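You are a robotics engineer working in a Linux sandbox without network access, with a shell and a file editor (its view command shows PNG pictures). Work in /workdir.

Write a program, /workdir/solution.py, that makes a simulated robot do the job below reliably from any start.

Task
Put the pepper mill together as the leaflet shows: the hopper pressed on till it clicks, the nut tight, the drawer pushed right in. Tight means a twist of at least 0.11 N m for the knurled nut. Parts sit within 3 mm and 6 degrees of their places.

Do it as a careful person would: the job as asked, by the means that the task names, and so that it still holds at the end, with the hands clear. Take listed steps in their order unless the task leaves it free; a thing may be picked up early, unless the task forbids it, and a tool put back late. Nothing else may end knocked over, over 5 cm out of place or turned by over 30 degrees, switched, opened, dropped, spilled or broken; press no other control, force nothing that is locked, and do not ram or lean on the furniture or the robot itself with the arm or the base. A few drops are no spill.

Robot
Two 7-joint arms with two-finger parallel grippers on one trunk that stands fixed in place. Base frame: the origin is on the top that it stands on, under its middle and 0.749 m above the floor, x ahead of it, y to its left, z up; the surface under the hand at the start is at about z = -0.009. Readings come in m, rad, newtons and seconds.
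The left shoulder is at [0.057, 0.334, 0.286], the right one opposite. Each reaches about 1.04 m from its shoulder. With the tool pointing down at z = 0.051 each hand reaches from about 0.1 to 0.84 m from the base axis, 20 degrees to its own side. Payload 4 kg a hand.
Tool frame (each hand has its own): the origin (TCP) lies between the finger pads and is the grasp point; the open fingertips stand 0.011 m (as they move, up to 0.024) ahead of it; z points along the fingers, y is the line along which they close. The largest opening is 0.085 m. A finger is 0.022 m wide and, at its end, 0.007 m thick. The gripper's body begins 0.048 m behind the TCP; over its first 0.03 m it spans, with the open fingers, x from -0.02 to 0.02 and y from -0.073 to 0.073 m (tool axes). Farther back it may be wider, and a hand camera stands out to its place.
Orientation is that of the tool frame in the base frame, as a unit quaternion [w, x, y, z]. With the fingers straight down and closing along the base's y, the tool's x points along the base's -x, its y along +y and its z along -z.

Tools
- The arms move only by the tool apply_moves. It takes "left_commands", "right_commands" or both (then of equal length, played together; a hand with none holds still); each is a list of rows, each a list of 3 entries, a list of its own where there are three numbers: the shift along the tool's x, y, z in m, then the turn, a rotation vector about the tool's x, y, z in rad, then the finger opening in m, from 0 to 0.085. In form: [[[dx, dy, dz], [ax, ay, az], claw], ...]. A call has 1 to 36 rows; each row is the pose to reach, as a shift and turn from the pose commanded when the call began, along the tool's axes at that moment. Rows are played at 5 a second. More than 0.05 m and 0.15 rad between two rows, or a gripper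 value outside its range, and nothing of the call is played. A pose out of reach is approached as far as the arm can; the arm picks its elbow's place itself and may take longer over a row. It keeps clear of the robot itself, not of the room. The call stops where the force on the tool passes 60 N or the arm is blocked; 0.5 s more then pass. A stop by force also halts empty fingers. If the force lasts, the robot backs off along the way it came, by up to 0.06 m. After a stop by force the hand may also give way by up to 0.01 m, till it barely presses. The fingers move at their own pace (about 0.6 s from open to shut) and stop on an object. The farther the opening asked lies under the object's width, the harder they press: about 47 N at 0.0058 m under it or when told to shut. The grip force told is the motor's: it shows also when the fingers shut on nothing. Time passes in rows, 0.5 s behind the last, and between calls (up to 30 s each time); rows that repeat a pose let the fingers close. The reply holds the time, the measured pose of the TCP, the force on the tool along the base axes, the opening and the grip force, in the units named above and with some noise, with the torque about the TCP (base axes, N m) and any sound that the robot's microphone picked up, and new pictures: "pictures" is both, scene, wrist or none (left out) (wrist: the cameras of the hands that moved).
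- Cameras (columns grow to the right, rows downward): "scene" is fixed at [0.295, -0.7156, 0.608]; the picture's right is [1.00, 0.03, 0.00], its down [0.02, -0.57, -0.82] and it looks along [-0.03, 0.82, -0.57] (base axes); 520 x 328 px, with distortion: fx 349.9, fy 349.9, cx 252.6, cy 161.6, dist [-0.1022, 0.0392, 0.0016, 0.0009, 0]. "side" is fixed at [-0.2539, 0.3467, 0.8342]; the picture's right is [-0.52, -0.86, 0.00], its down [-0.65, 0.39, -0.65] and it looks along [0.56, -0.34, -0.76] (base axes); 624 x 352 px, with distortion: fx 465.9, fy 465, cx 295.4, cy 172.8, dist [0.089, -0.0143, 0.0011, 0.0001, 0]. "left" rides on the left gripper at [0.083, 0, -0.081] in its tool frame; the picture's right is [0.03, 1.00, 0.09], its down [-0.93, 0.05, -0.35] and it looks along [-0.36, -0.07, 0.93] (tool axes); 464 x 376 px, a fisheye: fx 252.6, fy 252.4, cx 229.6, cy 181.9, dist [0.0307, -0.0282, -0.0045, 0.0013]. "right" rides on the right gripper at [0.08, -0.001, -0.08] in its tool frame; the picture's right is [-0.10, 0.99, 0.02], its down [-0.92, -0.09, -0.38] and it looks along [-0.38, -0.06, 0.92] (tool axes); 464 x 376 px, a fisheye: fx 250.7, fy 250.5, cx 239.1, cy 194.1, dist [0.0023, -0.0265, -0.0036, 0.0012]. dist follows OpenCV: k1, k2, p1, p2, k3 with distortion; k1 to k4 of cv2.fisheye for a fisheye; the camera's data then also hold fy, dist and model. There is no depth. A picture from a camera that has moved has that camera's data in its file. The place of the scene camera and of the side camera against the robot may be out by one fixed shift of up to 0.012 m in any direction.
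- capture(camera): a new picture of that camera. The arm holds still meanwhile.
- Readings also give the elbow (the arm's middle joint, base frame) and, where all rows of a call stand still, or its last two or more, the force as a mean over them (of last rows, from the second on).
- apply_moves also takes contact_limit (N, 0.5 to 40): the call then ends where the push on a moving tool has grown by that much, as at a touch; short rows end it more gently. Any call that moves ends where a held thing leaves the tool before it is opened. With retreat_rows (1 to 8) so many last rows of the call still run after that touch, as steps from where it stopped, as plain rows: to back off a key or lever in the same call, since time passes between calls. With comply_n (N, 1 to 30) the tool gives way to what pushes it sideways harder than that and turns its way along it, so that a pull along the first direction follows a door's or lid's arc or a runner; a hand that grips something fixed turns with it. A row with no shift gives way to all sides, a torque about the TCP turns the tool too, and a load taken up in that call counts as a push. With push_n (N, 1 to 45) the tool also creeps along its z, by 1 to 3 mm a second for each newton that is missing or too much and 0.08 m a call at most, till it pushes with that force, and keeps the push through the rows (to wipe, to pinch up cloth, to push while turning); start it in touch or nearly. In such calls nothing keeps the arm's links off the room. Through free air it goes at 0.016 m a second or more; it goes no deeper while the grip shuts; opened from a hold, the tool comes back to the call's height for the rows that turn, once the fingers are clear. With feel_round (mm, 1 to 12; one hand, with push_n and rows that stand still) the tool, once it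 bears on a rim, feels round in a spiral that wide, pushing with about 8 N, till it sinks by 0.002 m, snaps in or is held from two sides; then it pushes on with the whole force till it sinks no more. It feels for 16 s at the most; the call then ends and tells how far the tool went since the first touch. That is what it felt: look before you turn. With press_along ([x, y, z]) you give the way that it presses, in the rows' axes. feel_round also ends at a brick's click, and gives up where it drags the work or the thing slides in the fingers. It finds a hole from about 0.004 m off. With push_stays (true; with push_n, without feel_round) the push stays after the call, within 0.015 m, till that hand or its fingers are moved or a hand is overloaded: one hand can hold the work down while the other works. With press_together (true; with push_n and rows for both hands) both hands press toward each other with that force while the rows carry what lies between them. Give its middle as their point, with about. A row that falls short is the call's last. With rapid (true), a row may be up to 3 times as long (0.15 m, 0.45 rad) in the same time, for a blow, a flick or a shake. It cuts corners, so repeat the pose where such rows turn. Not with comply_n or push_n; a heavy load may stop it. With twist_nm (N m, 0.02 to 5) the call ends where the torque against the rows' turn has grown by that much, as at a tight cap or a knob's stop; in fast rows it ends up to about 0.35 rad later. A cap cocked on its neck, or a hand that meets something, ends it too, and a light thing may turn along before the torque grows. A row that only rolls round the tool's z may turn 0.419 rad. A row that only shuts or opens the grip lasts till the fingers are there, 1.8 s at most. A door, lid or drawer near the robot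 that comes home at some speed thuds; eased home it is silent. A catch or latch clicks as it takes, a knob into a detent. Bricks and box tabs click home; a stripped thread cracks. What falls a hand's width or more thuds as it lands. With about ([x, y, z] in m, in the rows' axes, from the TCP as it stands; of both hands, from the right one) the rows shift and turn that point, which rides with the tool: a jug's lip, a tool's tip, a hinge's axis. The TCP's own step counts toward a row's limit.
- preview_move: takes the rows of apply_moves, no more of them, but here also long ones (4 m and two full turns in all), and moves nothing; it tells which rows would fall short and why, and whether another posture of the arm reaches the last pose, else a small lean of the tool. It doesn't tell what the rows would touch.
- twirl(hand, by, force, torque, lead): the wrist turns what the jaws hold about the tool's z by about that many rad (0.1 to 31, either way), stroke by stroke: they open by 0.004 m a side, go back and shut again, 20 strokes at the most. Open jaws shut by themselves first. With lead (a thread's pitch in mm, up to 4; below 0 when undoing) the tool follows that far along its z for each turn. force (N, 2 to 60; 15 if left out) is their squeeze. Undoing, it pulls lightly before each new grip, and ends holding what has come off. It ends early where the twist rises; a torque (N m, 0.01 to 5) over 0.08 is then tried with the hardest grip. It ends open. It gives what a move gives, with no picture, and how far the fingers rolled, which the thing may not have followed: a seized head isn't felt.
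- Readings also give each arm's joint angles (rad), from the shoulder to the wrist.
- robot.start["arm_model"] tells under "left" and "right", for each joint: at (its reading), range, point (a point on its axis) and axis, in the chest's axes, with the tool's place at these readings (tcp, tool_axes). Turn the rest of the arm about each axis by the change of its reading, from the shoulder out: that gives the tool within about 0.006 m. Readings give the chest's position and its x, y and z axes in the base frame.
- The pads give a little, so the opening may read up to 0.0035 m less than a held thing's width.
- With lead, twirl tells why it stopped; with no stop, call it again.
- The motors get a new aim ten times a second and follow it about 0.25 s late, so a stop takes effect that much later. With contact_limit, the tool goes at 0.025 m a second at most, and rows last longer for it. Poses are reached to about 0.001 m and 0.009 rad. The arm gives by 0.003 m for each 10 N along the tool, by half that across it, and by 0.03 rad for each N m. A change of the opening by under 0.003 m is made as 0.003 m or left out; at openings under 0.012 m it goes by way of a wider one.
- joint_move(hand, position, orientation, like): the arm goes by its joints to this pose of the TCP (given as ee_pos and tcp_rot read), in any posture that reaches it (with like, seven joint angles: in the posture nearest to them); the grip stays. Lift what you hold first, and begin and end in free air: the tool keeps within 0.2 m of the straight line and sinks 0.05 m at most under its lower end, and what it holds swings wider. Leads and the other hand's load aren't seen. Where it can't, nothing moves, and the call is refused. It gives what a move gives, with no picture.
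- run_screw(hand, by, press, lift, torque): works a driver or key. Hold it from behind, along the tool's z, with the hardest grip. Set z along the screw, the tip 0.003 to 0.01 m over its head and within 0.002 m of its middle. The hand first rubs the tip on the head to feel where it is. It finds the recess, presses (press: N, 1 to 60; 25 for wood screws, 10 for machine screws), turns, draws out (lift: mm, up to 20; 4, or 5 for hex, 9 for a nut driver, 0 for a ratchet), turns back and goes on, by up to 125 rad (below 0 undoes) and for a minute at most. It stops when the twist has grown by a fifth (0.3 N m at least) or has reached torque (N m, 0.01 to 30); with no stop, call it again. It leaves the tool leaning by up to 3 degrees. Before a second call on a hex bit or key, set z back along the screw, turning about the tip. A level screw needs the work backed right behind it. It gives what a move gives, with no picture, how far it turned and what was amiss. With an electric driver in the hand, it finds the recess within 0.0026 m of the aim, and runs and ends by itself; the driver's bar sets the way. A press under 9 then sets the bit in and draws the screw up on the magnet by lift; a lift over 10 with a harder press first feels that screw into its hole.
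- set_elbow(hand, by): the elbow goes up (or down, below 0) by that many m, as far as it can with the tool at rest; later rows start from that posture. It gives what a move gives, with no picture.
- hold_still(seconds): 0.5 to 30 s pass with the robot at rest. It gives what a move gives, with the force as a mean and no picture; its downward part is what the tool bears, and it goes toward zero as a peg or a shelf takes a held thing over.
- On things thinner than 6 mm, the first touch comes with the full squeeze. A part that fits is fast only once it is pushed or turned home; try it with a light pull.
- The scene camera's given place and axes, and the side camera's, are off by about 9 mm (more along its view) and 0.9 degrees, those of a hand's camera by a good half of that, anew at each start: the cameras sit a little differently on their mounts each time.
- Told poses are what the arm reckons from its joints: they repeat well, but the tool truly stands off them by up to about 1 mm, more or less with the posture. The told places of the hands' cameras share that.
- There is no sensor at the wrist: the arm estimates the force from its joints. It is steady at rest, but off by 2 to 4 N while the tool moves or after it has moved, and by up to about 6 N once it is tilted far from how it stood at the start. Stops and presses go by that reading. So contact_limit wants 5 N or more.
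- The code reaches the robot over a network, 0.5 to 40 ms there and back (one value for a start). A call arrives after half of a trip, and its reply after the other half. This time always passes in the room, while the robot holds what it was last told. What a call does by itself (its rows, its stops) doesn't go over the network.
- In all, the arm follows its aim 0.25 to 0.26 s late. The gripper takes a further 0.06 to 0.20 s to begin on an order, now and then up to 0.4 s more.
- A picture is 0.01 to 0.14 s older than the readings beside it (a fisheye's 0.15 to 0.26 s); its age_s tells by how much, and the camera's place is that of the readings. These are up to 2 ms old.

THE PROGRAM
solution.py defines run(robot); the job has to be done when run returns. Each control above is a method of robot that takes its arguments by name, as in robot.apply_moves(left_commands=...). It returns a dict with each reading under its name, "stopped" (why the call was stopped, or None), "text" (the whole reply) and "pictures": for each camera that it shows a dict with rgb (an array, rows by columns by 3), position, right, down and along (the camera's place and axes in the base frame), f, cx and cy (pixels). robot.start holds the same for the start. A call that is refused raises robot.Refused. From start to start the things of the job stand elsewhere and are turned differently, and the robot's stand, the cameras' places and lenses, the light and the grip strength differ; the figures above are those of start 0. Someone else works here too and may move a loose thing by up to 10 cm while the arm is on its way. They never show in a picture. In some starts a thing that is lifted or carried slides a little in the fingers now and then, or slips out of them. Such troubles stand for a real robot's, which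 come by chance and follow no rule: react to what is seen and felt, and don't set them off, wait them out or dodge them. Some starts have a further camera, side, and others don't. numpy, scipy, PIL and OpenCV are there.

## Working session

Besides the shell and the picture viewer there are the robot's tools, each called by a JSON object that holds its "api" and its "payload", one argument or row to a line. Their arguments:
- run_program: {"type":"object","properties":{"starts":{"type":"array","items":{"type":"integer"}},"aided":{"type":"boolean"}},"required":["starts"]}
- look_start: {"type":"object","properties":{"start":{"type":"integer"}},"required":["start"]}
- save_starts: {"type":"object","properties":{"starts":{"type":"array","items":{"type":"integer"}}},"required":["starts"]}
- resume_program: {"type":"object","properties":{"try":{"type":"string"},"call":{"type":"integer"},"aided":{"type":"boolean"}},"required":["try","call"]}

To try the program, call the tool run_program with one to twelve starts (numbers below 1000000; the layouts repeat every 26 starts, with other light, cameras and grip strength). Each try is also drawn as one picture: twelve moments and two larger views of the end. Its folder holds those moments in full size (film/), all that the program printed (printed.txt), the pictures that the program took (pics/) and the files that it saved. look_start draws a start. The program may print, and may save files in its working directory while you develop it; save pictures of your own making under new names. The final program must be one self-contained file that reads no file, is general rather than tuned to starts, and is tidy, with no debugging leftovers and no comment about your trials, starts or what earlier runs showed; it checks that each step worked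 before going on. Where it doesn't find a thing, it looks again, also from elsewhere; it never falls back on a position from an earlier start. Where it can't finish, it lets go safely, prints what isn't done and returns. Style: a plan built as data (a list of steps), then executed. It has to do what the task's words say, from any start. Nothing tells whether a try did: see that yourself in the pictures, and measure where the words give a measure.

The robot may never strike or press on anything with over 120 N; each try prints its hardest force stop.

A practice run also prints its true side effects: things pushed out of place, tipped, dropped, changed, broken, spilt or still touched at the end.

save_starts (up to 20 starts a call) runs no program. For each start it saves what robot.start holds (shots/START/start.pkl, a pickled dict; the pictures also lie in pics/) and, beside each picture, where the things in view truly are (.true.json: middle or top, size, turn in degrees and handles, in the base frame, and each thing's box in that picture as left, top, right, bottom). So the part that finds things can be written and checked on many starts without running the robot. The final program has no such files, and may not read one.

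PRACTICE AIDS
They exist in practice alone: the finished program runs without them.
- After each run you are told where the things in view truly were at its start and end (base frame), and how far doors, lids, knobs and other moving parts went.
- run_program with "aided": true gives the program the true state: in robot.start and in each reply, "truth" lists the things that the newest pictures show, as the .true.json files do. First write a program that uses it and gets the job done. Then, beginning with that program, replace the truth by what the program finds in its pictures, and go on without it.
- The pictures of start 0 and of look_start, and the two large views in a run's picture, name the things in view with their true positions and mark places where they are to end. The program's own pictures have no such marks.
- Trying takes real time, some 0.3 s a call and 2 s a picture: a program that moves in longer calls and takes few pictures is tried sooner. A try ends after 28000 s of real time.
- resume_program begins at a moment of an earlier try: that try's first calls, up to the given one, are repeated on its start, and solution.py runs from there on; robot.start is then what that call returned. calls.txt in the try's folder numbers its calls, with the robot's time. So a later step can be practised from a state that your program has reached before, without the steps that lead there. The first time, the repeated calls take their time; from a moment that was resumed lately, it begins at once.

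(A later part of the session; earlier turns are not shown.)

```bash
cd /workdir && ls dev dev/src runs | head -100 && cat dev/build.sh && cat dev/debug.py && cat dev/src/10_geometry.py
```

```text
dev:
base0.py
base1.py
build.sh
camu.py
collect.py
dat.py
debug.py
e1.py
e10.py
e11.py
e12.py
e13.py
e14.py
e2.py
e3.py
e4.py
e5.py
e6.py
e7.py
e8.py
e9.py
handfit.py
lay.py
mont.py
par.sh
showdata.py
src
t1.py
t2.py
t3.py
t4.py
t5.py
t6.py
t7.py
tab.py

dev/src:
10_geometry.py
20_arm.py
30_view.py
40_shapes.py
45_parts.py
50_scene.py
60_hands.py
70_steps.py

runs:
002_start1
004_start0
005_start0
006_start9
007_start9
008_start9
009_start9
010_start9
011_start9
012_start9
013_start9
014_start9
015_start9
016_start9
017_start9
018_start0
018_start14
019_start0
019_start14
020_start1
020_start10
020_start11
020_start12
020_start2
020_start3
020_start4
020_start5
020_start6
020_start7
020_start8
020_start9
021_start13
021_start15
021_start16
021_start17
021_start18
021_start19
021_start20
021_start21
021_start22
021_start23
021_start24
021_start25
022_start10
022_start9
#!/bin/bash
cd /workdir
if [ "$1" = final ]; then cat dev/src/*.py | grep -v '# DEBUG$' > solution.py; else cat dev/src/*.py dev/debug.py $1 > solution.py; fi
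python -c "import solution" && wc -l solution.py; rm -rf __pycache__


import pickle,traceback,time
np.set_printoptions(precision=2,suppress=True,linewidth=170,legacy='1.25')
LOG=[];CALLS=[0];KEPT=[];TRUTH={}
TN={CASE:'pepper mill case',DRAWER:'pepper drawer',BLOCK:'spindle block',HOPPER:'brass hopper',LID:'hopper lid',CRANK:'crank',RING:'burr ring',NUT:'knurled nut',SPINDLE:'grinder spindle'}
def note(*a): LOG.append(f"[{CALLS[0]}] "+' '.join(str(x) for x in a))
def keep(H,arm,picture,hidden):
    h=H.held
    KEPT.append(dict(call=CALLS[0],cam=arm.name,picture=dict(picture),hidden=hidden,tool=arm.tool,width=arm.width,gauge=H.scene.gauge.copy(),truth=dict(TRUTH),
        places={k.name:f.copy() for k,f in H.scene.places.items()},mounted={k.name:f.copy() for k,f in H.scene.mounted.items()},held=h and (h.kind.name,h.tool.copy())))
    if h and TN[h.kind] in TRUTH:
        t=TRUTH[TN[h.kind]];P=h.kind.shape.points;c=carry(H.held_frame,[(P.min(0)+P.max(0))/2*H.scene.size])[0]
        note('  in hand',len(KEPT)-1,h.kind.name,(t['centre']-c)@arm.tool[:3,:3]*1000,'tilt',t['tilt'])
def check(H,k):
    if TN[k] not in TRUTH: return
    t=TRUTH[TN[k]];y=np.radians(t['yaw']);c=np.array(t['centre']);f=H.scene.places[k]
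    if k is CRANK: c=c-(t['size'][0]-t['size'][1])/2*level(y)
    if k in(DRAWER,CASE): y-=np.pi/2
    if k is DRAWER: c=c-0.0095*level(y)
    c[2]=t['foot_top_z'][0];note('  err',k.name,(f[:3,3]-c)*1000,round(np.degrees(wrap(yaw_of(f)-y)),1) if k.sides else '')
_call=Rig.call
def call(self,control,**a):
    CALLS[0]+=1;r=_call(self,control,**a)
    for t in r.get('truth',[]): TRUTH[t['name']]=t
    odd=[k for k in r if 'reach' in k or 'short' in k]
    if odd or r.get('heard') or control=='joint_move' or (r['stopped'] and 'as much as was asked' not in r['stopped']): note('  >',control,r['stopped'],odd,r.get('heard',''))
    return r
Rig.call=call
_run=run
def run(robot):
    t=time.process_time()
    try: _run(robot)
    except Exception:
        LOG.append(traceback.format_exc());print(traceback.format_exc()[-500:])
    finally:
        note('cpu',time.process_time()-t);open('log.txt','w').write('\n'.join(LOG)+'\n');pickle.dump(KEPT,open('kept.pkl','wb'))
"""Puts a pepper mill together with two arms, by sight and by touch.

The hand cameras survey the table, the parts are measured by fitting edge models to the
pictures, and the steps of PLAN (at the end of the file) are carried out and checked one by one.
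Lengths are in m, angles in rad, and a pose is a 4 x 4 matrix in the base frame.
"""
import copy
import functools
import itertools
from dataclasses import dataclass

import cv2
import numpy as np
from scipy import linalg, ndimage, spatial
from scipy.spatial.transform import Rotation

UP = np.array([0.0, 0.0, 1.0])


class Setback(Exception):
    """A step did not work out; it may be tried again."""


# ---------------------------------------------------------------------------- geometry

def wrap(angle):
    return (angle + np.pi) % (2 * np.pi) - np.pi


def length(v):
    return np.linalg.norm(v, axis=-1)


def unit(v):
    return v / (length(v)[..., None] + 1e-12)


def level(angle):
    """The horizontal unit vector with this bearing."""
    return np.stack([np.cos(angle), np.sin(angle), np.zeros_like(angle, float)], -1)


def bearing(v):
    return np.arctan2(v[..., 1], v[..., 0])


def around(count):
    return np.arange(count) * 2 * np.pi / count


def rotation(vector):
    return Rotation.from_rotvec(vector).as_matrix()


def about(axis, angle):
    """Rotations about a coordinate axis (0, 1, 2)."""
    return rotation(np.multiply.outer(angle, np.eye(3)[axis]))


def pose(position=(0, 0, 0), axes=np.eye(3)):
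    position, axes = np.asarray(position, float), np.asarray(axes)
    out = np.zeros(np.broadcast_shapes(position.shape[:-1], axes.shape[:-2]) + (4, 4))
    out[..., :3, :3], out[..., :3, 3], out[..., 3, 3] = axes, position, 1
    return out


def place_of(frame):
    return frame[..., :3, 3]


def yaw_of(frame):
    return bearing(frame[..., :3, 0])


def tilt_of(frame):
    return np.arccos(np.clip(frame[..., 2, 2], -1, 1))


def carry(frame, points):
    """Points (n, 3) given in a frame, or in each of many frames, in the frame's parent."""
    return np.asarray(points) @ np.swapaxes(frame[..., :3, :3], -1, -2) + frame[..., None, :3, 3]


def shifted(frame, shift):
    return pose(place_of(frame) + shift, frame[..., :3, :3])


def spun(frame, angle):
    """The frame turned about its own z axis."""
    return frame @ pose(axes=about(2, angle))


def step_between(start, end):
    """Shift and rotation vector that lead from one pose to another, in the first one's axes."""
    change = np.linalg.inv(start) @ end
    return place_of(change), Rotation.from_matrix(change[..., :3, :3]).as_rotvec()


def straight(start, end, stride=0.04):
    """Poses along the straight way from start (left out) to end."""
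    shift, turn = step_between(start, end)
    count = int(max(1, np.ceil(length(shift) / stride), np.ceil(length(turn) / 0.13)))
    share = np.arange(1, count + 1)[:, None] / count
    return start @ pose(share * shift, rotation(share * turn))


@dataclass
class Solid:
    """A box about a frame's origin whose upright edges are rounded, if need be to a cylinder."""
    frame: np.ndarray
    half: tuple
    rounding: float = 0.0

    def moved(self, frame, scale=1.0):
        return Solid(frame @ pose(place_of(self.frame) * scale, self.frame[:3, :3]),
                     np.multiply(self.half, scale), self.rounding * scale)

    def distance(self, points):
        local = np.abs((points - place_of(self.frame)) @ self.frame[:3, :3]) - self.half
        x, y, z = local[..., 0] + self.rounding, local[..., 1] + self.rounding, local[..., 2]
        side = np.hypot(x.clip(0), y.clip(0)) + np.maximum(x, y).clip(None, 0) - self.rounding
        return np.hypot(side.clip(0), z.clip(0)) + np.maximum(side, z).clip(None, 0)


def rod(start, end, radius):
    start, end = np.asarray(start, float), np.asarray(end, float)
    axes = Rotation.align_vectors([end - start], [UP])[0].as_matrix()
    return Solid(pose((start + end) / 2, axes), (radius, radius, length(end - start) / 2), radius)


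def clearance(solids, centres, radii):
    """The least gap between balls (..., n, 3) and any of the solids, up to 0.05 m."""
    points = centres.reshape(-1, 3)
    gaps, squares = np.ones(len(points)), (points * points).sum(1)
    for solid in solids:
        middle, reach = place_of(solid.frame), length(solid.half) + np.max(radii) + 0.05
        near = np.nonzero(squares - points @ (2 * middle) < reach ** 2 - middle @ middle)[0]
        if len(near):
            gaps[near] = np.minimum(gaps[near], solid.distance(points[near]))
    return (gaps.reshape(centres.shape[:-1]) - radii).min(-1).clip(None, 0.05)
```

```bash
cd /workdir && cat dev/src/20_arm.py
```

```text
# ---------------------------------------------------------------------------- the arms

UPPER_ARM, FOREARM, WRIST_TO_TCP = 0.4208, 0.3143, 0.3095
WIDE_OPEN = 0.085
CAMERA = (0.082, 0, -0.08)
PARKED = np.array([0.0, 0.0, 0.0, 0.9, 0.0, 1.2, 0.0])
TRUNK = [rod((0, 0, -0.02), (0, 0, 0.06), 0.053),
         Solid(pose((-0.026, 0, 0.09)), (0.095, 0.032, 0.032), 0.005),
         rod((-0.01, 0, 0.1), (-0.23, 0, 1.0), 0.02)]


def fingertips(opening):
    """How far the fingertips stand ahead of the TCP: the fingers swing on links."""
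    link = 0.0571
    return 0.0238 - link * (1 - np.sqrt(1 - (opening / 2 / link - 0.106) ** 2))


def hand_balls(opening):
    """Balls (x, y, z, radius) in the tool frame that cover the hand, its camera and the wrist."""
    tip, half = fingertips(opening), opening / 2
    side = [(x, half + 0.005, tip - back, 0.007) for x in (-0.005, 0.005)
            for back in (0.006, 0.018, 0.03)]
    side += [(0, half + 0.012, tip - 0.046, 0.016), (0, 0.033 + half * 0.55, tip - 0.068, 0.02),
             (0, 0.044 + half * 0.25, -0.078, 0.021), (0, 0.012, -0.087, 0.036),
             (0.056, 0.024, -0.165, 0.028)]
    middle = [(0, 0, -0.115, 0.042), (0, 0, -0.145, 0.043), (0, 0, -0.18, 0.046),
              (0, 0, -0.22, 0.048), (0, 0, -0.26, 0.052), (0, 0, -0.31, 0.06),
              (0.087, 0, -0.092, 0.022), (0.055, 0, -0.1, 0.014), (-0.044, 0, -0.105, 0.027)]
    return np.array(side + [(x, -y, z, r) for x, y, z, r in side] + middle)


def hand_axes(heading, lean=0.0, toward=0.0):
    """Fingers down and the camera on the heading's side; then the fingers lean toward a bearing."""
    tip = -np.asarray(lean)[..., None] * level(np.asarray(toward) + np.pi / 2)
    return rotation(tip) @ about(2, heading) @ np.diag([1.0, -1.0, -1.0])


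class Arm:
    """One arm: its readings, its elbow-up kinematics and its moves.

    Postures are seven angles counted about +z and +y of the upright arm; `signs` turns them into
    the robot's own joint angles.
    """

    def __init__(self, rig, name):
        self.rig, self.name = rig, name
        self.side = 1 if name == "left" else -1
        self.signs = np.array([-self.side, 1, self.side, 1, self.side, 1, self.side])
        foot = rig.model[name]["point"][0]
        self.shoulder = np.array([foot[0], foot[1], 0.0]) + rig.readings["chest position"]
        self.claw = min(self.width, WIDE_OPEN)
        self.load = np.zeros((0, 4))

    def reading(self, what):
        return np.array(self.rig.readings[f"{self.name}_{what}"])

    @property
    def tool(self):
        axes = Rotation.from_quat(np.roll(self.reading("tcp_rot"), -1)).as_matrix()
        return pose(self.reading("ee_pos"), axes)

    @property
    def width(self):
        return float(self.reading("width"))

    @property
    def posture(self):
        return self.reading("joint angles") * self.signs

    def solve(self, tools):
        """Postures for tool poses, and how far each stays from its joints' ends (below 0: out)."""
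        wrist = place_of(tools) - WRIST_TO_TCP * tools[..., :3, 2] - self.shoulder
        fold = (length(wrist) ** 2 - UPPER_ARM ** 2 - FOREARM ** 2) / (2 * UPPER_ARM * FOREARM)
        elbow = np.arccos(np.clip(fold, np.cos(2.5), np.cos(0.3)))
        swing = bearing(wrist)
        lift = (np.arctan2(length(wrist[..., :2]), wrist[..., 2])
                - np.arctan2(FOREARM * np.sin(elbow), UPPER_ARM + FOREARM * np.cos(elbow)))
        rest = about(1, -lift - elbow) @ about(2, -swing) @ tools[..., :3, :3] @ about(2, np.pi)
        twist = wrap(2 * bearing(rest[..., 2])) / 2
        rest = about(2, -twist) @ rest
        bend = np.arctan2(rest[..., 0, 2], rest[..., 2, 2])
        roll = np.arctan2(rest[..., 1, 0], rest[..., 1, 1])
        margin = np.min([(fold - np.cos(2.5)) * 2, (np.cos(0.3) - fold) * 2, 2.0 - np.abs(bend),
                         2.95 - np.abs(roll), 2.9 - np.abs(swing)], 0)
        return np.stack([swing, lift, 0 * lift, elbow, twist, bend, roll], -1), margin

    def links(self, postures):
        """The elbow, the wrist and the tool's pose in these postures."""
        axes, joints = np.eye(3), [self.shoulder]
        for pair, reach in enumerate((UPPER_ARM, FOREARM, WRIST_TO_TCP)):
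            axes = axes @ about(2, postures[..., 2 * pair]) @ about(1, postures[..., 2 * pair + 1])
            joints.append(joints[-1] + reach * axes[..., 2])
        return joints[1], joints[2], pose(joints[3], axes @ about(2, postures[..., 6] + np.pi))

    def column(self):
        foot = self.shoulder * (1, 1, 0)
        return [rod(foot - 0.02 * UP, self.shoulder + 0.05 * UP, 0.048),
                Solid(pose(foot), (0.052, 0.052, 0.01)),
                rod(self.shoulder - 0.06 * UP, self.shoulder + 0.06 * UP, 0.068)]

    def solids(self, tool=None):
        """The arm above its column, as it stands or with the tool in another pose."""
        elbow = self.reading("elbow") if tool is None else self.links(self.solve(tool)[0])[0]
        palm, wrist = carry(self.tool if tool is None else tool, [(0, 0, -0.05), (0, 0, -WRIST_TO_TCP)])
        return [rod(self.shoulder, elbow, 0.06), rod(elbow, wrist, 0.06), rod(wrist, palm, 0.06)]

    def balls(self, tools, opening):
        """Centres and radii of balls that cover the hand, its load and the forearm in each pose."""
        balls = np.vstack([hand_balls(opening), self.load])
        elbow, wrist, _ = self.links(self.solve(tools)[0])
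        forearm = np.linspace(elbow, wrist, 5, endpoint=False, axis=-2)
        return np.concatenate([carry(tools, balls[:, :3]), forearm], -2), np.r_[balls[:, 3], [0.055] * 5]

    def room(self, tools, solids, opening=None):
        return clearance(solids, *self.balls(tools, self.width if opening is None else opening))

    def rows(self, shifts, turns, **options):
        rows = [[list(map(float, s)), list(map(float, t)), float(self.claw)]
                for s, t in zip(shifts, turns)]
        return self.rig.call("apply_moves", **{self.name + "_commands": rows}, **options)

    def follow(self, tools, **options):
        """Plays a run of poses; tells whether something stopped it."""
        for first in range(0, len(tools), 22):
            if self.rows(*step_between(self.tool, tools[first:first + 22]), **options)["stopped"]:
                return True
            if not self.is_at(tools[first:first + 22][-1], 0.008, 0.018):
                return first + 22 < len(tools)
        return False

    def is_at(self, tool, within, within_turn):
        shift, turn = step_between(self.tool, tool)
        return length(shift) < within and length(turn) < within_turn

    def line(self, tool, stride=0.04, **options):
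        return self.follow(straight(self.tool, tool, stride), **options)

    def nudge(self, shift, stride=0.04, **options):
        return self.line(shifted(self.tool, shift), stride, **options)

    def creep(self, tool, stride=0.002, limit=7):
        """Goes slowly toward a pose; tells whether it touched something on the way."""
        return self.line(tool, stride, contact_limit=limit)

    def home_in(self, tool, back=UP):
        """Comes up to a pose in shorter and shorter steps, each of which takes out the last one's error."""
        for gap in (0.008, 0.004, 0.002, 0.0):
            if self.creep(shifted(tool, gap * back), 0.005, 9):
                raise Setback(f"the {self.name} hand touched something too early")

    def rest(self, count=1, **options):
        return self.rows(np.zeros((count, 3)), np.zeros((count, 3)), **options)

    def fingers(self, opening):
        self.claw = float(np.clip(opening, 0, WIDE_OPEN))
        self.rest()

    def swing_path(self, start, end):
        """Tool poses along the even sweep of the joints between two postures."""
        for count in range(1, 200):
            tools = self.links(np.linspace(start, end, count + 1))[2]
            shift, turn = step_between(tools[:-1], tools[1:])
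            if length(shift).max() < 0.04 and length(turn).max() < 0.13:
                break
        return tools[1:]

    def route(self, goal, solids):
        """The lowest roomy way to a pose, in three legs: up, across and down."""
        start, best = self.tool, (-np.inf, None)
        for height, folded in itertools.chain(((h, False) for h in np.arange(0, 0.5, 0.04)),
                                              ((h, True) for h in (0.2, 0.3, 0.42))):
            ends = np.array([shifted(t, UP * max(0, height - t[2, 3])) for t in (start, goal)])
            postures, margins = self.solve(ends)
            ends = np.where(margins[:, None, None] < 0, self.links(postures)[2], ends)
            stops = list(postures)
            if folded:
                stops[1:1] = [np.array([q[0], 0, 0, 1.5, 0, 1.6, q[6]]) for q in postures]
            across = np.concatenate([self.swing_path(a, b) for a, b in zip(stops, stops[1:])])
            across[-1] = ends[1]
            legs = straight(start, ends[0], 0.03), across, straight(ends[1], goal, 0.03)
            gaps = [self.room(leg, solids).min() for leg in legs]
            given = self.room(np.array([start, goal]), solids).clip(None, 0.01) - 0.002
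            score = min(gaps[1] - 0.025, 0) + min(gaps[0] - given[0], 0) + min(gaps[2] - given[1], 0)
            if score > best[0] + 0.002:
                best = score, legs
            if score == 0:
                break
        return best[1]

    def straighten(self, tool):
        """In free air: brings the arm to its elbow-up posture for this pose if it has strayed."""
        posture = self.solve(tool)[0]
        stray = np.abs(posture - self.posture)
        if stray[2] > 0.4 or stray[4:].max() > 1.2 or not self.is_at(tool, 0.015, 0.05):
            quaternion = np.roll(Rotation.from_matrix(tool[:3, :3]).as_quat(), 1)
            try:
                self.rig.call("joint_move", hand=self.name, position=place_of(tool).tolist(),
                              orientation=quaternion.tolist(), like=(posture * self.signs).tolist())
            except Setback:
                if not self.is_at(tool, 0.03, 0.1):
                    raise

    def travel(self, goal, solids):
        """Goes to a pose through free air."""
        rise, across, _ = self.route(goal, solids)
        if not self.is_at(rise[-1], 0.002, 0.02) and self.follow(rise):
            raise Setback(f"the {self.name} hand was stopped on its way up")
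        self.follow(np.concatenate([straight(self.tool, across[0]), across[1:]]))
        if self.rig.reply["stopped"]:
            raise Setback(f"the {self.name} hand was stopped: {self.rig.reply['stopped']}")
        self.straighten(across[-1])
        if self.line(goal, 0.03) or not self.is_at(goal, 0.006, 0.04):
            raise Setback(f"the {self.name} hand did not get to its place")

    def park(self, solids):
        if np.abs(self.solve(self.tool)[0] - PARKED)[:4].max() > 0.2:
            posture = PARKED.copy()
            posture[6] = np.clip(self.solve(self.tool)[0][6], -2, 2)
            self.travel(self.links(posture)[2], solids)


class Rig:
    """The robot, its newest readings and its two arms."""

    def __init__(self, robot):
        self.robot, self.reply, self.model = robot, robot.start, robot.start["arm_model"]
        self.readings = dict(robot.start)
        self.arms = [Arm(self, "left"), Arm(self, "right")]
        self.heard = ""

    def call(self, control, **arguments):
        try:
            self.reply = getattr(self.robot, control)(**arguments)
        except self.robot.Refused as refusal:
            raise Setback(f"{control} was refused: {refusal}") from refusal
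        self.readings.update(self.reply)
        self.heard += str(self.reply.get("heard", ""))
        return self.reply

    def other(self, arm):
        return self.arms[arm is self.arms[0]]

    def fixed_solids(self):
        return TRUNK + self.arms[0].column() + self.arms[1].column()
```

```bash
cd /workdir && cat dev/src/30_view.py dev/src/40_shapes.py dev/src/45_parts.py
```

```text
# ---------------------------------------------------------------------------- pictures

MOUNT_SPREAD = np.array([0.003, 0.003, 0.005, 0.006, 0.006, 0.006])
WARM, BLACK, GREY, BUSY, BARE = range(5)


def sample(image, pixels):
    """Bilinear values of an image at pixels (..., 2); zero outside of it."""
    flat = np.float32(pixels).reshape(-1, 2)
    padded = np.resize(flat, (len(flat) // 1024 + 1, 1024, 2))
    values = cv2.remap(image, padded, None, cv2.INTER_LINEAR).reshape(-1, *image.shape[2:])
    return values[:len(flat)].reshape(pixels.shape[:-1] + image.shape[2:])


def ramp(values, low, high):
    return np.clip((values - low) / (high - low), 0, 1)


def blur(image, sigma):
    return cv2.GaussianBlur(np.float32(image), (0, 0), sigma)


class View:
    """A picture of a hand's fisheye camera.

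    `mount` is the shift and turn by which that camera sits off its told place; all views of one
    camera share it. `hidden` are balls (x, y, z, radius) in the base frame that block the view.
    """

    def __init__(self, picture, mount, hidden):
        axes = np.column_stack([picture[name] for name in ("right", "down", "along")])
        self.told = pose(picture["position"], Rotation.from_matrix(axes).as_matrix())
        self.mount = mount
        self.focal = np.array([picture["f"], picture["fy"]])
        self.centre = np.array([picture["cx"], picture["cy"]])
        self.lens = np.r_[np.array(picture["dist"])[::-1], 1.0]
        self.rgb = np.asarray(picture["rgb"])
        self.pixels = np.indices(self.rgb.shape[1::-1]).T.astype(float)
        rays = self.rays(self.pixels)
        black = ndimage.label(blur(self.rgb.max(-1), 1) < 12)[0]
        corners = np.isin(black, black[[0, 0, -1, -1], [0, -1, 0, -1]]) & (black > 0)
        usable = ~ndimage.binary_dilation(corners, iterations=9)
        for ball in hidden:
            toward = ball[:3] - self.place
            usable &= rays @ toward < np.sqrt(max(toward @ toward - ball[3] ** 2, 1e-6))
        self.usable = np.float32(ndimage.binary_erosion(usable))

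    @property
    def frame(self):
        return self.told @ pose(self.mount[:3], rotation(self.mount[3:]))

    @property
    def place(self):
        return place_of(self.frame)

    def project(self, points):
        frame = self.frame
        local = (points - place_of(frame)) @ frame[:3, :3]
        aside = np.hypot(local[..., 0], local[..., 1]) + 1e-12
        angle = np.arctan2(aside, local[..., 2])
        radius = angle * np.polyval(self.lens, np.minimum(angle, 1.3) ** 2)
        return self.centre + self.focal * local[..., :2] * (radius / aside)[..., None]

    def rays(self, pixels):
        flat = (pixels - self.centre) / self.focal
        angles = np.linspace(0, 1.4, 300)
        angle = np.interp(length(flat), angles * np.polyval(self.lens, angles ** 2), angles)[..., None]
        return np.concatenate([unit(flat) * np.sin(angle), np.cos(angle)], -1) @ self.frame[:3, :3].T

    def without(self, points):
        """This view with the patch left out that a thing with these corners covers."""
        rest = copy.copy(self)
        hull = cv2.convexHull(np.int32(self.project(points).round()))
        rest.usable = cv2.polylines(cv2.fillConvexPoly(self.usable.copy(), hull, 0), [hull], True, 0, 3)
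        return rest

    def tones(self):
        """How far each pixel is WARM, BLACK, GREY, BUSY or BARE, judged against the table."""
        logs = np.log(blur(self.rgb, 0.6) + 6)
        light, warmth = logs.mean(-1), logs[..., 0] - logs[..., 2]
        uneven = blur(np.hypot(*np.gradient(blur(light, 0.9))), 1.0)
        usable = self.usable > 0
        bright = usable & (light > np.percentile(light[usable], 70) - 0.5)
        warmth -= np.percentile(blur(warmth, 2)[bright], 30)
        bare = bright & (np.abs(blur(warmth, 2)) < 0.12) & (blur(uneven, 2) < 0.012)
        dark = blur(light * bare, 16) / (blur(bare, 16) + 1e-9) - light
        warm = ramp(warmth, 0.15, 0.35)
        cool = [ramp(dark, 0.5, 0.8), ramp(dark, 0.2, 0.45), ramp(uneven, 0.012, 0.035)]
        cool.append((1 - ramp(dark, 0.3, 0.5)) * (1 - ramp(uneven, 0.018, 0.03)))
        return np.dstack([warm] + [(1 - warm) * tone for tone in cool]).astype(np.float32)

    def gradients(self):
        light = blur((self.rgb / (np.percentile(self.rgb, 75) + 10)) ** 2, 0.7)
        gain = 0.5 / np.sqrt(blur(light.mean(-1), 4) + 0.02)[..., None]
        vivid = 2 * light - light.mean(-1, keepdims=True)
        return [gain * gradient for gradient in np.gradient(vivid, axis=(1, 0))]

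    def edges_near(self, pixels, across, reach):
        """For each pixel: how far off the likeliest edge lies along `across`, and how clear it is."""
        offsets = np.arange(-np.ceil(2 * reach) - 1, np.ceil(2 * reach) + 1.1, 0.5)
        line = pixels[:, None] + offsets[:, None] * across[:, None]
        by_column, by_row = (sample(gradient, line) for gradient in self.gradients)
        column, row = across.T[..., None, None]
        steep = length(by_column * column + by_row * row)
        clear = steep ** 2 / (steep ** 2 + 6 * length(by_column * row - by_row * column) ** 2 + 3e-4)
        before, at, after = steep[:, :-2], steep[:, 1:-1], steep[:, 2:]
        clear = (clear * (sample(self.usable, line) > 0.99))[:, 1:-1] * ((at > before) & (at >= after))
        offset = offsets[1:-1] + 0.25 * (after - before) / np.maximum(2 * at - before - after, 1e-6)
        merit = clear * np.sqrt(at) * np.exp(-0.5 * (offsets[1:-1] / reach) ** 2)
        best = np.arange(len(pixels)), merit.argmax(1)
        return offset[best] * (clear[best] > 0), clear[best]

    def features(self):
        grey = np.sqrt(blur(self.rgb.mean(-1), 0.5))
        grey = np.uint8(np.clip(grey / np.percentile(grey, 90) * 235, 0, 255))
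        finder = cv2.SIFT_create(900, 4, 0.02, 10, 1.3, enable_precise_upscale=True)
        spots, looks = finder.detectAndCompute(grey, np.uint8(blur(self.usable, 3) > 0.95))
        if not spots:
            return np.zeros((0, 2)), np.zeros((0, 128))
        return np.array([spot.pt for spot in spots]), unit(np.sqrt(looks))


def tones_at(views, points):
    """The tones that the views show at these points, steep views counting most, and how well
    each point is seen (about 1 for each view from straight above)."""
    total, seen = 0.0, 0.0
    for view in views:
        pixels = view.project(points)
        weight = sample(view.usable, pixels) * unit(view.place - points)[..., 2].clip(0) ** 6
        total, seen = total + weight[..., None] * sample(view.tones, pixels), seen + weight
    return total / (seen[..., None] + 1e-9), seen


def crossing(first, first_rays, second, second_rays):
    """Where rays of two views pass each other, and the angle by which they miss."""
    base, normal = second.place - first.place, np.cross(first_rays, second_rays)
    square = (normal * normal).sum(-1) + 1e-12
    near = (np.cross(base, second_rays) * normal).sum(-1) / square
    far = (np.cross(base, first_rays) * normal).sum(-1) / square
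    spread = np.hypot(length(np.cross(base, first_rays)), length(np.cross(base, second_rays)))
    miss = np.where(np.minimum(near, far) > 0.05, normal @ base / spread, 1.0)
    return first.place + near[..., None] * first_rays, miss


def match(first, second, tolerance):
    """The pixels in two views of features that look alike and may be one point in the room."""
    (spots, looks), (other_spots, other_looks) = first.features, second.features
    likeness = looks @ other_looks.T
    if not likeness.size:
        return spots[:0], spots[:0]
    mine, other = np.nonzero((likeness > 0.88) & (likeness > likeness.max(0) - 0.01)
                             & (likeness > likeness.max(1)[:, None] - 0.01))
    spots, other_spots = spots[mine], other_spots[other]
    points, miss = crossing(first, first.rays(spots), second, second.rays(other_spots))
    good = (np.abs(miss) < tolerance) & (np.abs(points[:, 2] - 0.14) < 0.19)
    return spots[good], other_spots[good]


def slopes(function, vectors, step=1e-5):
    """A function's values and their derivatives by the entries of the vectors that it reads."""
    values, columns = function(), []
    for vector in vectors:
        for index in range(len(vector)):
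            vector[index] += step
            columns.append((function() - values) / step)
            vector[index] -= step
    return values, np.array(columns).T


def calibrate(views, mounts):
    """Adjusts the cameras' mounts till matched rays meet.

    Returns what is then known of the mounts (an inverse covariance) and the points where they meet.
    """
    pairs = [(a, b, *match(a, b, 0.025)) for a, b in itertools.combinations(views, 2)
             if 0.05 < length(a.place - b.place) < 0.45]

    def crossings():
        found = [crossing(a, a.rays(mine), b, b.rays(other)) for a, b, mine, other in pairs]
        return [np.concatenate(column) for column in zip(*found)]

    prior = np.diag(np.tile(MOUNT_SPREAD, 2) ** -2.0)
    for scale in np.geomspace(0.012, 0.0015, 7):
        miss, jacobian = slopes(lambda: crossings()[1], [mounts])
        weighted = jacobian.T * (np.abs(jacobian).max(1) < 100) / (scale + miss ** 2 / scale) ** 2 / 8
        known = prior + weighted @ jacobian
        mounts -= np.linalg.solve(known, prior @ mounts + weighted @ miss)
    points, miss = crossings()
    return known, points[np.abs(miss) < 0.003]


# ---------------------------------------------------------------------------- edge models

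MM = 0.001


class Shape:
    """Solids, points of their sharp edges (each with the edge's direction) and rings of points
    on their round faces (each with its normal)."""

    def __init__(self, solids=(), edges=(), rings=()):
        self.solids = list(solids)
        self.edges, self.rings = np.reshape(edges, (-1, 2, 3)), np.reshape(rings, (-1, 60, 2, 3))

    def __add__(self, other):
        return Shape(self.solids + other.solids, np.vstack([self.edges, other.edges]),
                     np.vstack([self.rings, other.rings]))

    def at(self, x=0, z=0, axes=np.eye(3)):
        shift = np.array([(x, 0, z), (0, 0, 0)]) * MM
        return Shape([solid.moved(pose(shift[0], axes)) for solid in self.solids],
                     self.edges @ axes.T + shift, self.rings @ axes.T + shift)

    @property
    def points(self):
        return np.vstack([self.edges[:, 0], self.rings[:, ::10, 0].reshape(-1, 3)])

    def outline(self, eye):
        """The points that show as edges from this eye, their directions, and which are sharp."""
        facing = ((eye - self.rings[:, :, 0]) * self.rings[:, :, 1]).sum(-1) > 0
        marks = np.vstack([self.edges, self.rings[facing != np.roll(facing, 1, 1)]])
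        shown = np.nonzero(in_sight(marks[:, 0], eye, self.solids))[0]
        return marks[shown, 0], marks[shown, 1], shown < len(self.edges)


def in_sight(points, eye, solids, reach=0.12):
    ray = points[:, None] + unit(eye - points)[:, None] * np.geomspace(MM, reach, 30)[:, None]
    return clearance(solids, ray, 0) > -0.0004


def box(xs, width, zs):
    """A box, in mm; with no depth or no height, a rectangle drawn on another shape."""
    low, high = np.array([xs, (-width / 2, width / 2), zs]).T * MM
    size, edges = high - low, []
    for axis in np.nonzero(size)[0]:
        count = int(size[axis] / 0.004) + 1
        shares = [(0, 1) if extent else (0,) for extent in size]
        shares[axis] = (np.arange(count) + 0.5) / count
        edges += [(low + size * share, np.eye(3)[axis]) for share in itertools.product(*shares)]
    return Shape([Solid(pose(low + size / 2), size / 2)] if size.all() else [], edges)


def circle(radius, z):
    turn = around(int(14 + 1.2 * radius))
    return Shape(edges=np.stack([(radius * level(turn) + z * UP) * MM, level(turn + np.pi / 2)], 1))


def turned(*profile):
    """The round faces of a turned part; its profile is given as (radius, z) in mm, going up."""
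    solids, rings, outward = [], [], level(around(60))
    for (r0, z0), (r1, z1) in zip(profile, profile[1:]):
        solids.append(rod(z0 * MM * UP, z1 * MM * UP, min(r0, r1) * MM))
        count = int(np.hypot(r1 - r0, z1 - z0) / 3) + 1
        for share in (np.arange(count) + 0.5) / count:
            points = (r0 + share * (r1 - r0)) * outward + (z0 + share * (z1 - z0)) * UP
            rings.append(np.stack([points * MM, unit((z1 - z0) * outward + (r0 - r1) * UP)], 1))
    return Shape(solids, rings=rings)


def drum(radius, z0, z1):
    return turned((radius, z0), (radius, z1)) + circle(radius, z0) + circle(radius, z1)


def dome(radius, z0, z1):
    arc = np.linspace(0, 1.2, 6)
    return turned(*zip(radius * np.cos(arc), z0 + (z1 - z0) * np.sin(arc)))


# ---------------------------------------------------------------------------- the parts

def disc(x, z, *radii):
    return np.vstack([radius * level(around(6 + 2 * radius)) + (x, 0, z) for radius in radii]) * MM


def border(xs, width, z, *insets):
    return np.vstack([box((xs[0] + d, xs[1] - d), width - 2 * d, (z, z)).points for d in insets])


@dataclass
class Grip:
    """A way to hold a part, in mm: the width held, and where the fingertips are on the part."""
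    width: float
    z: float
    x: float = 0.0
    headings: tuple = tuple(around(24))
    copies: int = 1  # how often the grip repeats round the part
    spare: float = 16.0  # how much wider the fingers open

    def holds(self, size, lean):
        """The tool's poses in the part's frame; the hand leans about its closing line."""
        headings = np.array(self.headings)
        tips = (np.array([self.x, 0, self.z]) * MM * size + 0.011 * abs(np.sin(lean)) * UP
                + np.clip(0.03 * lean, -0.008, 0.008) * level(headings))
        holds = pose(tips, hand_axes(headings, lean, headings))
        holds = holds @ pose(-fingertips(self.width * MM * size) * UP)
        return np.concatenate([spun(pose(), turn) @ holds for turn in around(self.copies)])


@dataclass(eq=False)
class Kind:
    """A part at its usual size, in mm: z is 0 at its foot, and x points to its front or its knob."""
    name: str
    shape: Shape
    patches: list  # (level points, a tone, whether it shows there)
    sides: int = 0  # how often its looks repeat in a turn; 0 if it is round
    grips: tuple = ()  # the first is the one to mount it with
    entry: float = 0.0  # its foot's height in the mill where it first has to fit,
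    seat: float = 0.0  # and where it is home


FORE_AND_AFT, SIDEWAYS = (0, np.pi), (np.pi / 2, -np.pi / 2)
MILL = Kind(
    "mill",
    box((-46.2, 46.2), 92.4, (0, 10.3)) + box((-39, 39), 78, (10.3, 72.7)) + box((-45, 45), 90, (72.7, 80)),
    [(border((-45, 45), 90, 80, 3, 8), WARM, True), (border((-45, 45), 90, 80, -6, -25), WARM, False)],
    sides=4)
CASE = Kind(
    "case", MILL.shape + circle(20.3, 79.7) + circle(17.5, 79.7),
    MILL.patches + [(disc(0, 80, 25), WARM, True), (disc(0, 80, 32), WARM, True), (disc(0, 80, 18), WARM, False)],
    sides=4, grips=[Grip(32, 72, 29, SIDEWAYS, copies=4)])
BLOCK = Kind(
    "spindle block", box((-29.5, 29.5), 59, (0, 19.7)) + turned((4.9, 42), (4.9, 77)),
    [(border((-29, 29), 58, 20, 3, 8), WARM, True), (border((-29, 29), 58, 20, -6), WARM, False),
     ((35 * level(around(4) + np.pi / 4) + 20 * UP) * MM, WARM, True)],
    sides=4)
SPINDLE = Kind(
    "spindle", turned((4, 0), (4, 15)) + turned((11.5, 15), (6, 34)) + turned((4.9, 34), (4.9, 75))
    + box((-3.5, 3.5), 7, (75, 84)) + turned((3, 84), (3, 95)) + circle(3, 95), [],
    grips=[Grip(10, 56)], entry=72, seat=49)
RING = Kind(
    "burr ring", drum(16.1, 0, 19.7) + circle(13.4, 19.7),
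    [(disc(0, 12, 4, 9, 13), GREY, True), (disc(0, 12, 26), GREY, False)],
    grips=[Grip(32.5, 11.5)], entry=80, seat=70)
HOPPER = Kind(
    "hopper", drum(28.4, 20, 33.2) + circle(25.4, 33.2) + circle(9.4, 33.2) + drum(22, 0, 8),
    [(disc(0, 28, 8, 20, 25), WARM, True), (disc(0, 28, 35), WARM, False)],
    grips=[Grip(57, 11)], entry=112, seat=80)
LID = Kind(
    "lid", drum(28.5, 0, 6) + circle(6.8, 11),
    [(disc(0, 6, 12, 19, 25), BLACK, True), (disc(0, 6, 34), BLACK, False)],
    grips=[Grip(57, 1)], entry=134, seat=113)
CRANK = Kind(
    "crank", drum(10.3, 0, 8.3) + box((-3.8, 3.8), 7.6, (8.3, 8.3)) + box((10, 49), 10.6, (0, 3.7))
    + (turned((8.7, 8), (11.2, 23.5)) + dome(11.2, 23.5, 33.5)).at(56.6),
    [(disc(56.6, 20, 3, 7), WARM, True), (disc(56.6, 20, 18), WARM, False), (disc(0, 6, 4, 10), BUSY, True),
     (border((14, 40), 10, 6, 0), BUSY, True), (border((-20, 80), 40, 6, 0), BUSY, False)],
    sides=1, grips=[Grip(20.5, 1, 0, FORE_AND_AFT), Grip(22, 13, 56.6)], entry=144, seat=124)
NUT = Kind(
    "nut", drum(10.9, 0, 11.7) + dome(10.4, 11.7, 18),
    [(disc(0, 12, 3, 6, 10), BUSY, True), (disc(0, 12, 3, 7), WARM, False),
     (disc(0, 12, 3, 7), BLACK, False), (disc(0, 6, 25), BUSY, False)],
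    grips=[Grip(21.5, 2.5)], entry=144, seat=139)
DRAWER = Kind(
    "drawer", box((-35, 33.7), 56.8, (0, 31)) + box((-31, 29.7), 48.8, (31, 31))
    + box((33.7, 39), 62.2, (0, 35.7)) + drum(7.4, 48.3, 54.3).at(0, 18.3, about(1, np.pi / 2)),
    [(border((-35, 39), 57, 28, 3, 10, 18, 25), WARM, True), (disc(50, 20, 3), WARM, True),
     (border((-35, 41), 57, 28, -6), WARM, False)],
    sides=1, grips=[Grip(62.5, 12, 34, FORE_AND_AFT), Grip(57, 12, 0, FORE_AND_AFT),
                    Grip(4, 18, -33, SIDEWAYS)], seat=10)
ON_THE_TABLE = (LID, CASE, DRAWER, BLOCK, HOPPER, CRANK, RING, NUT)
```

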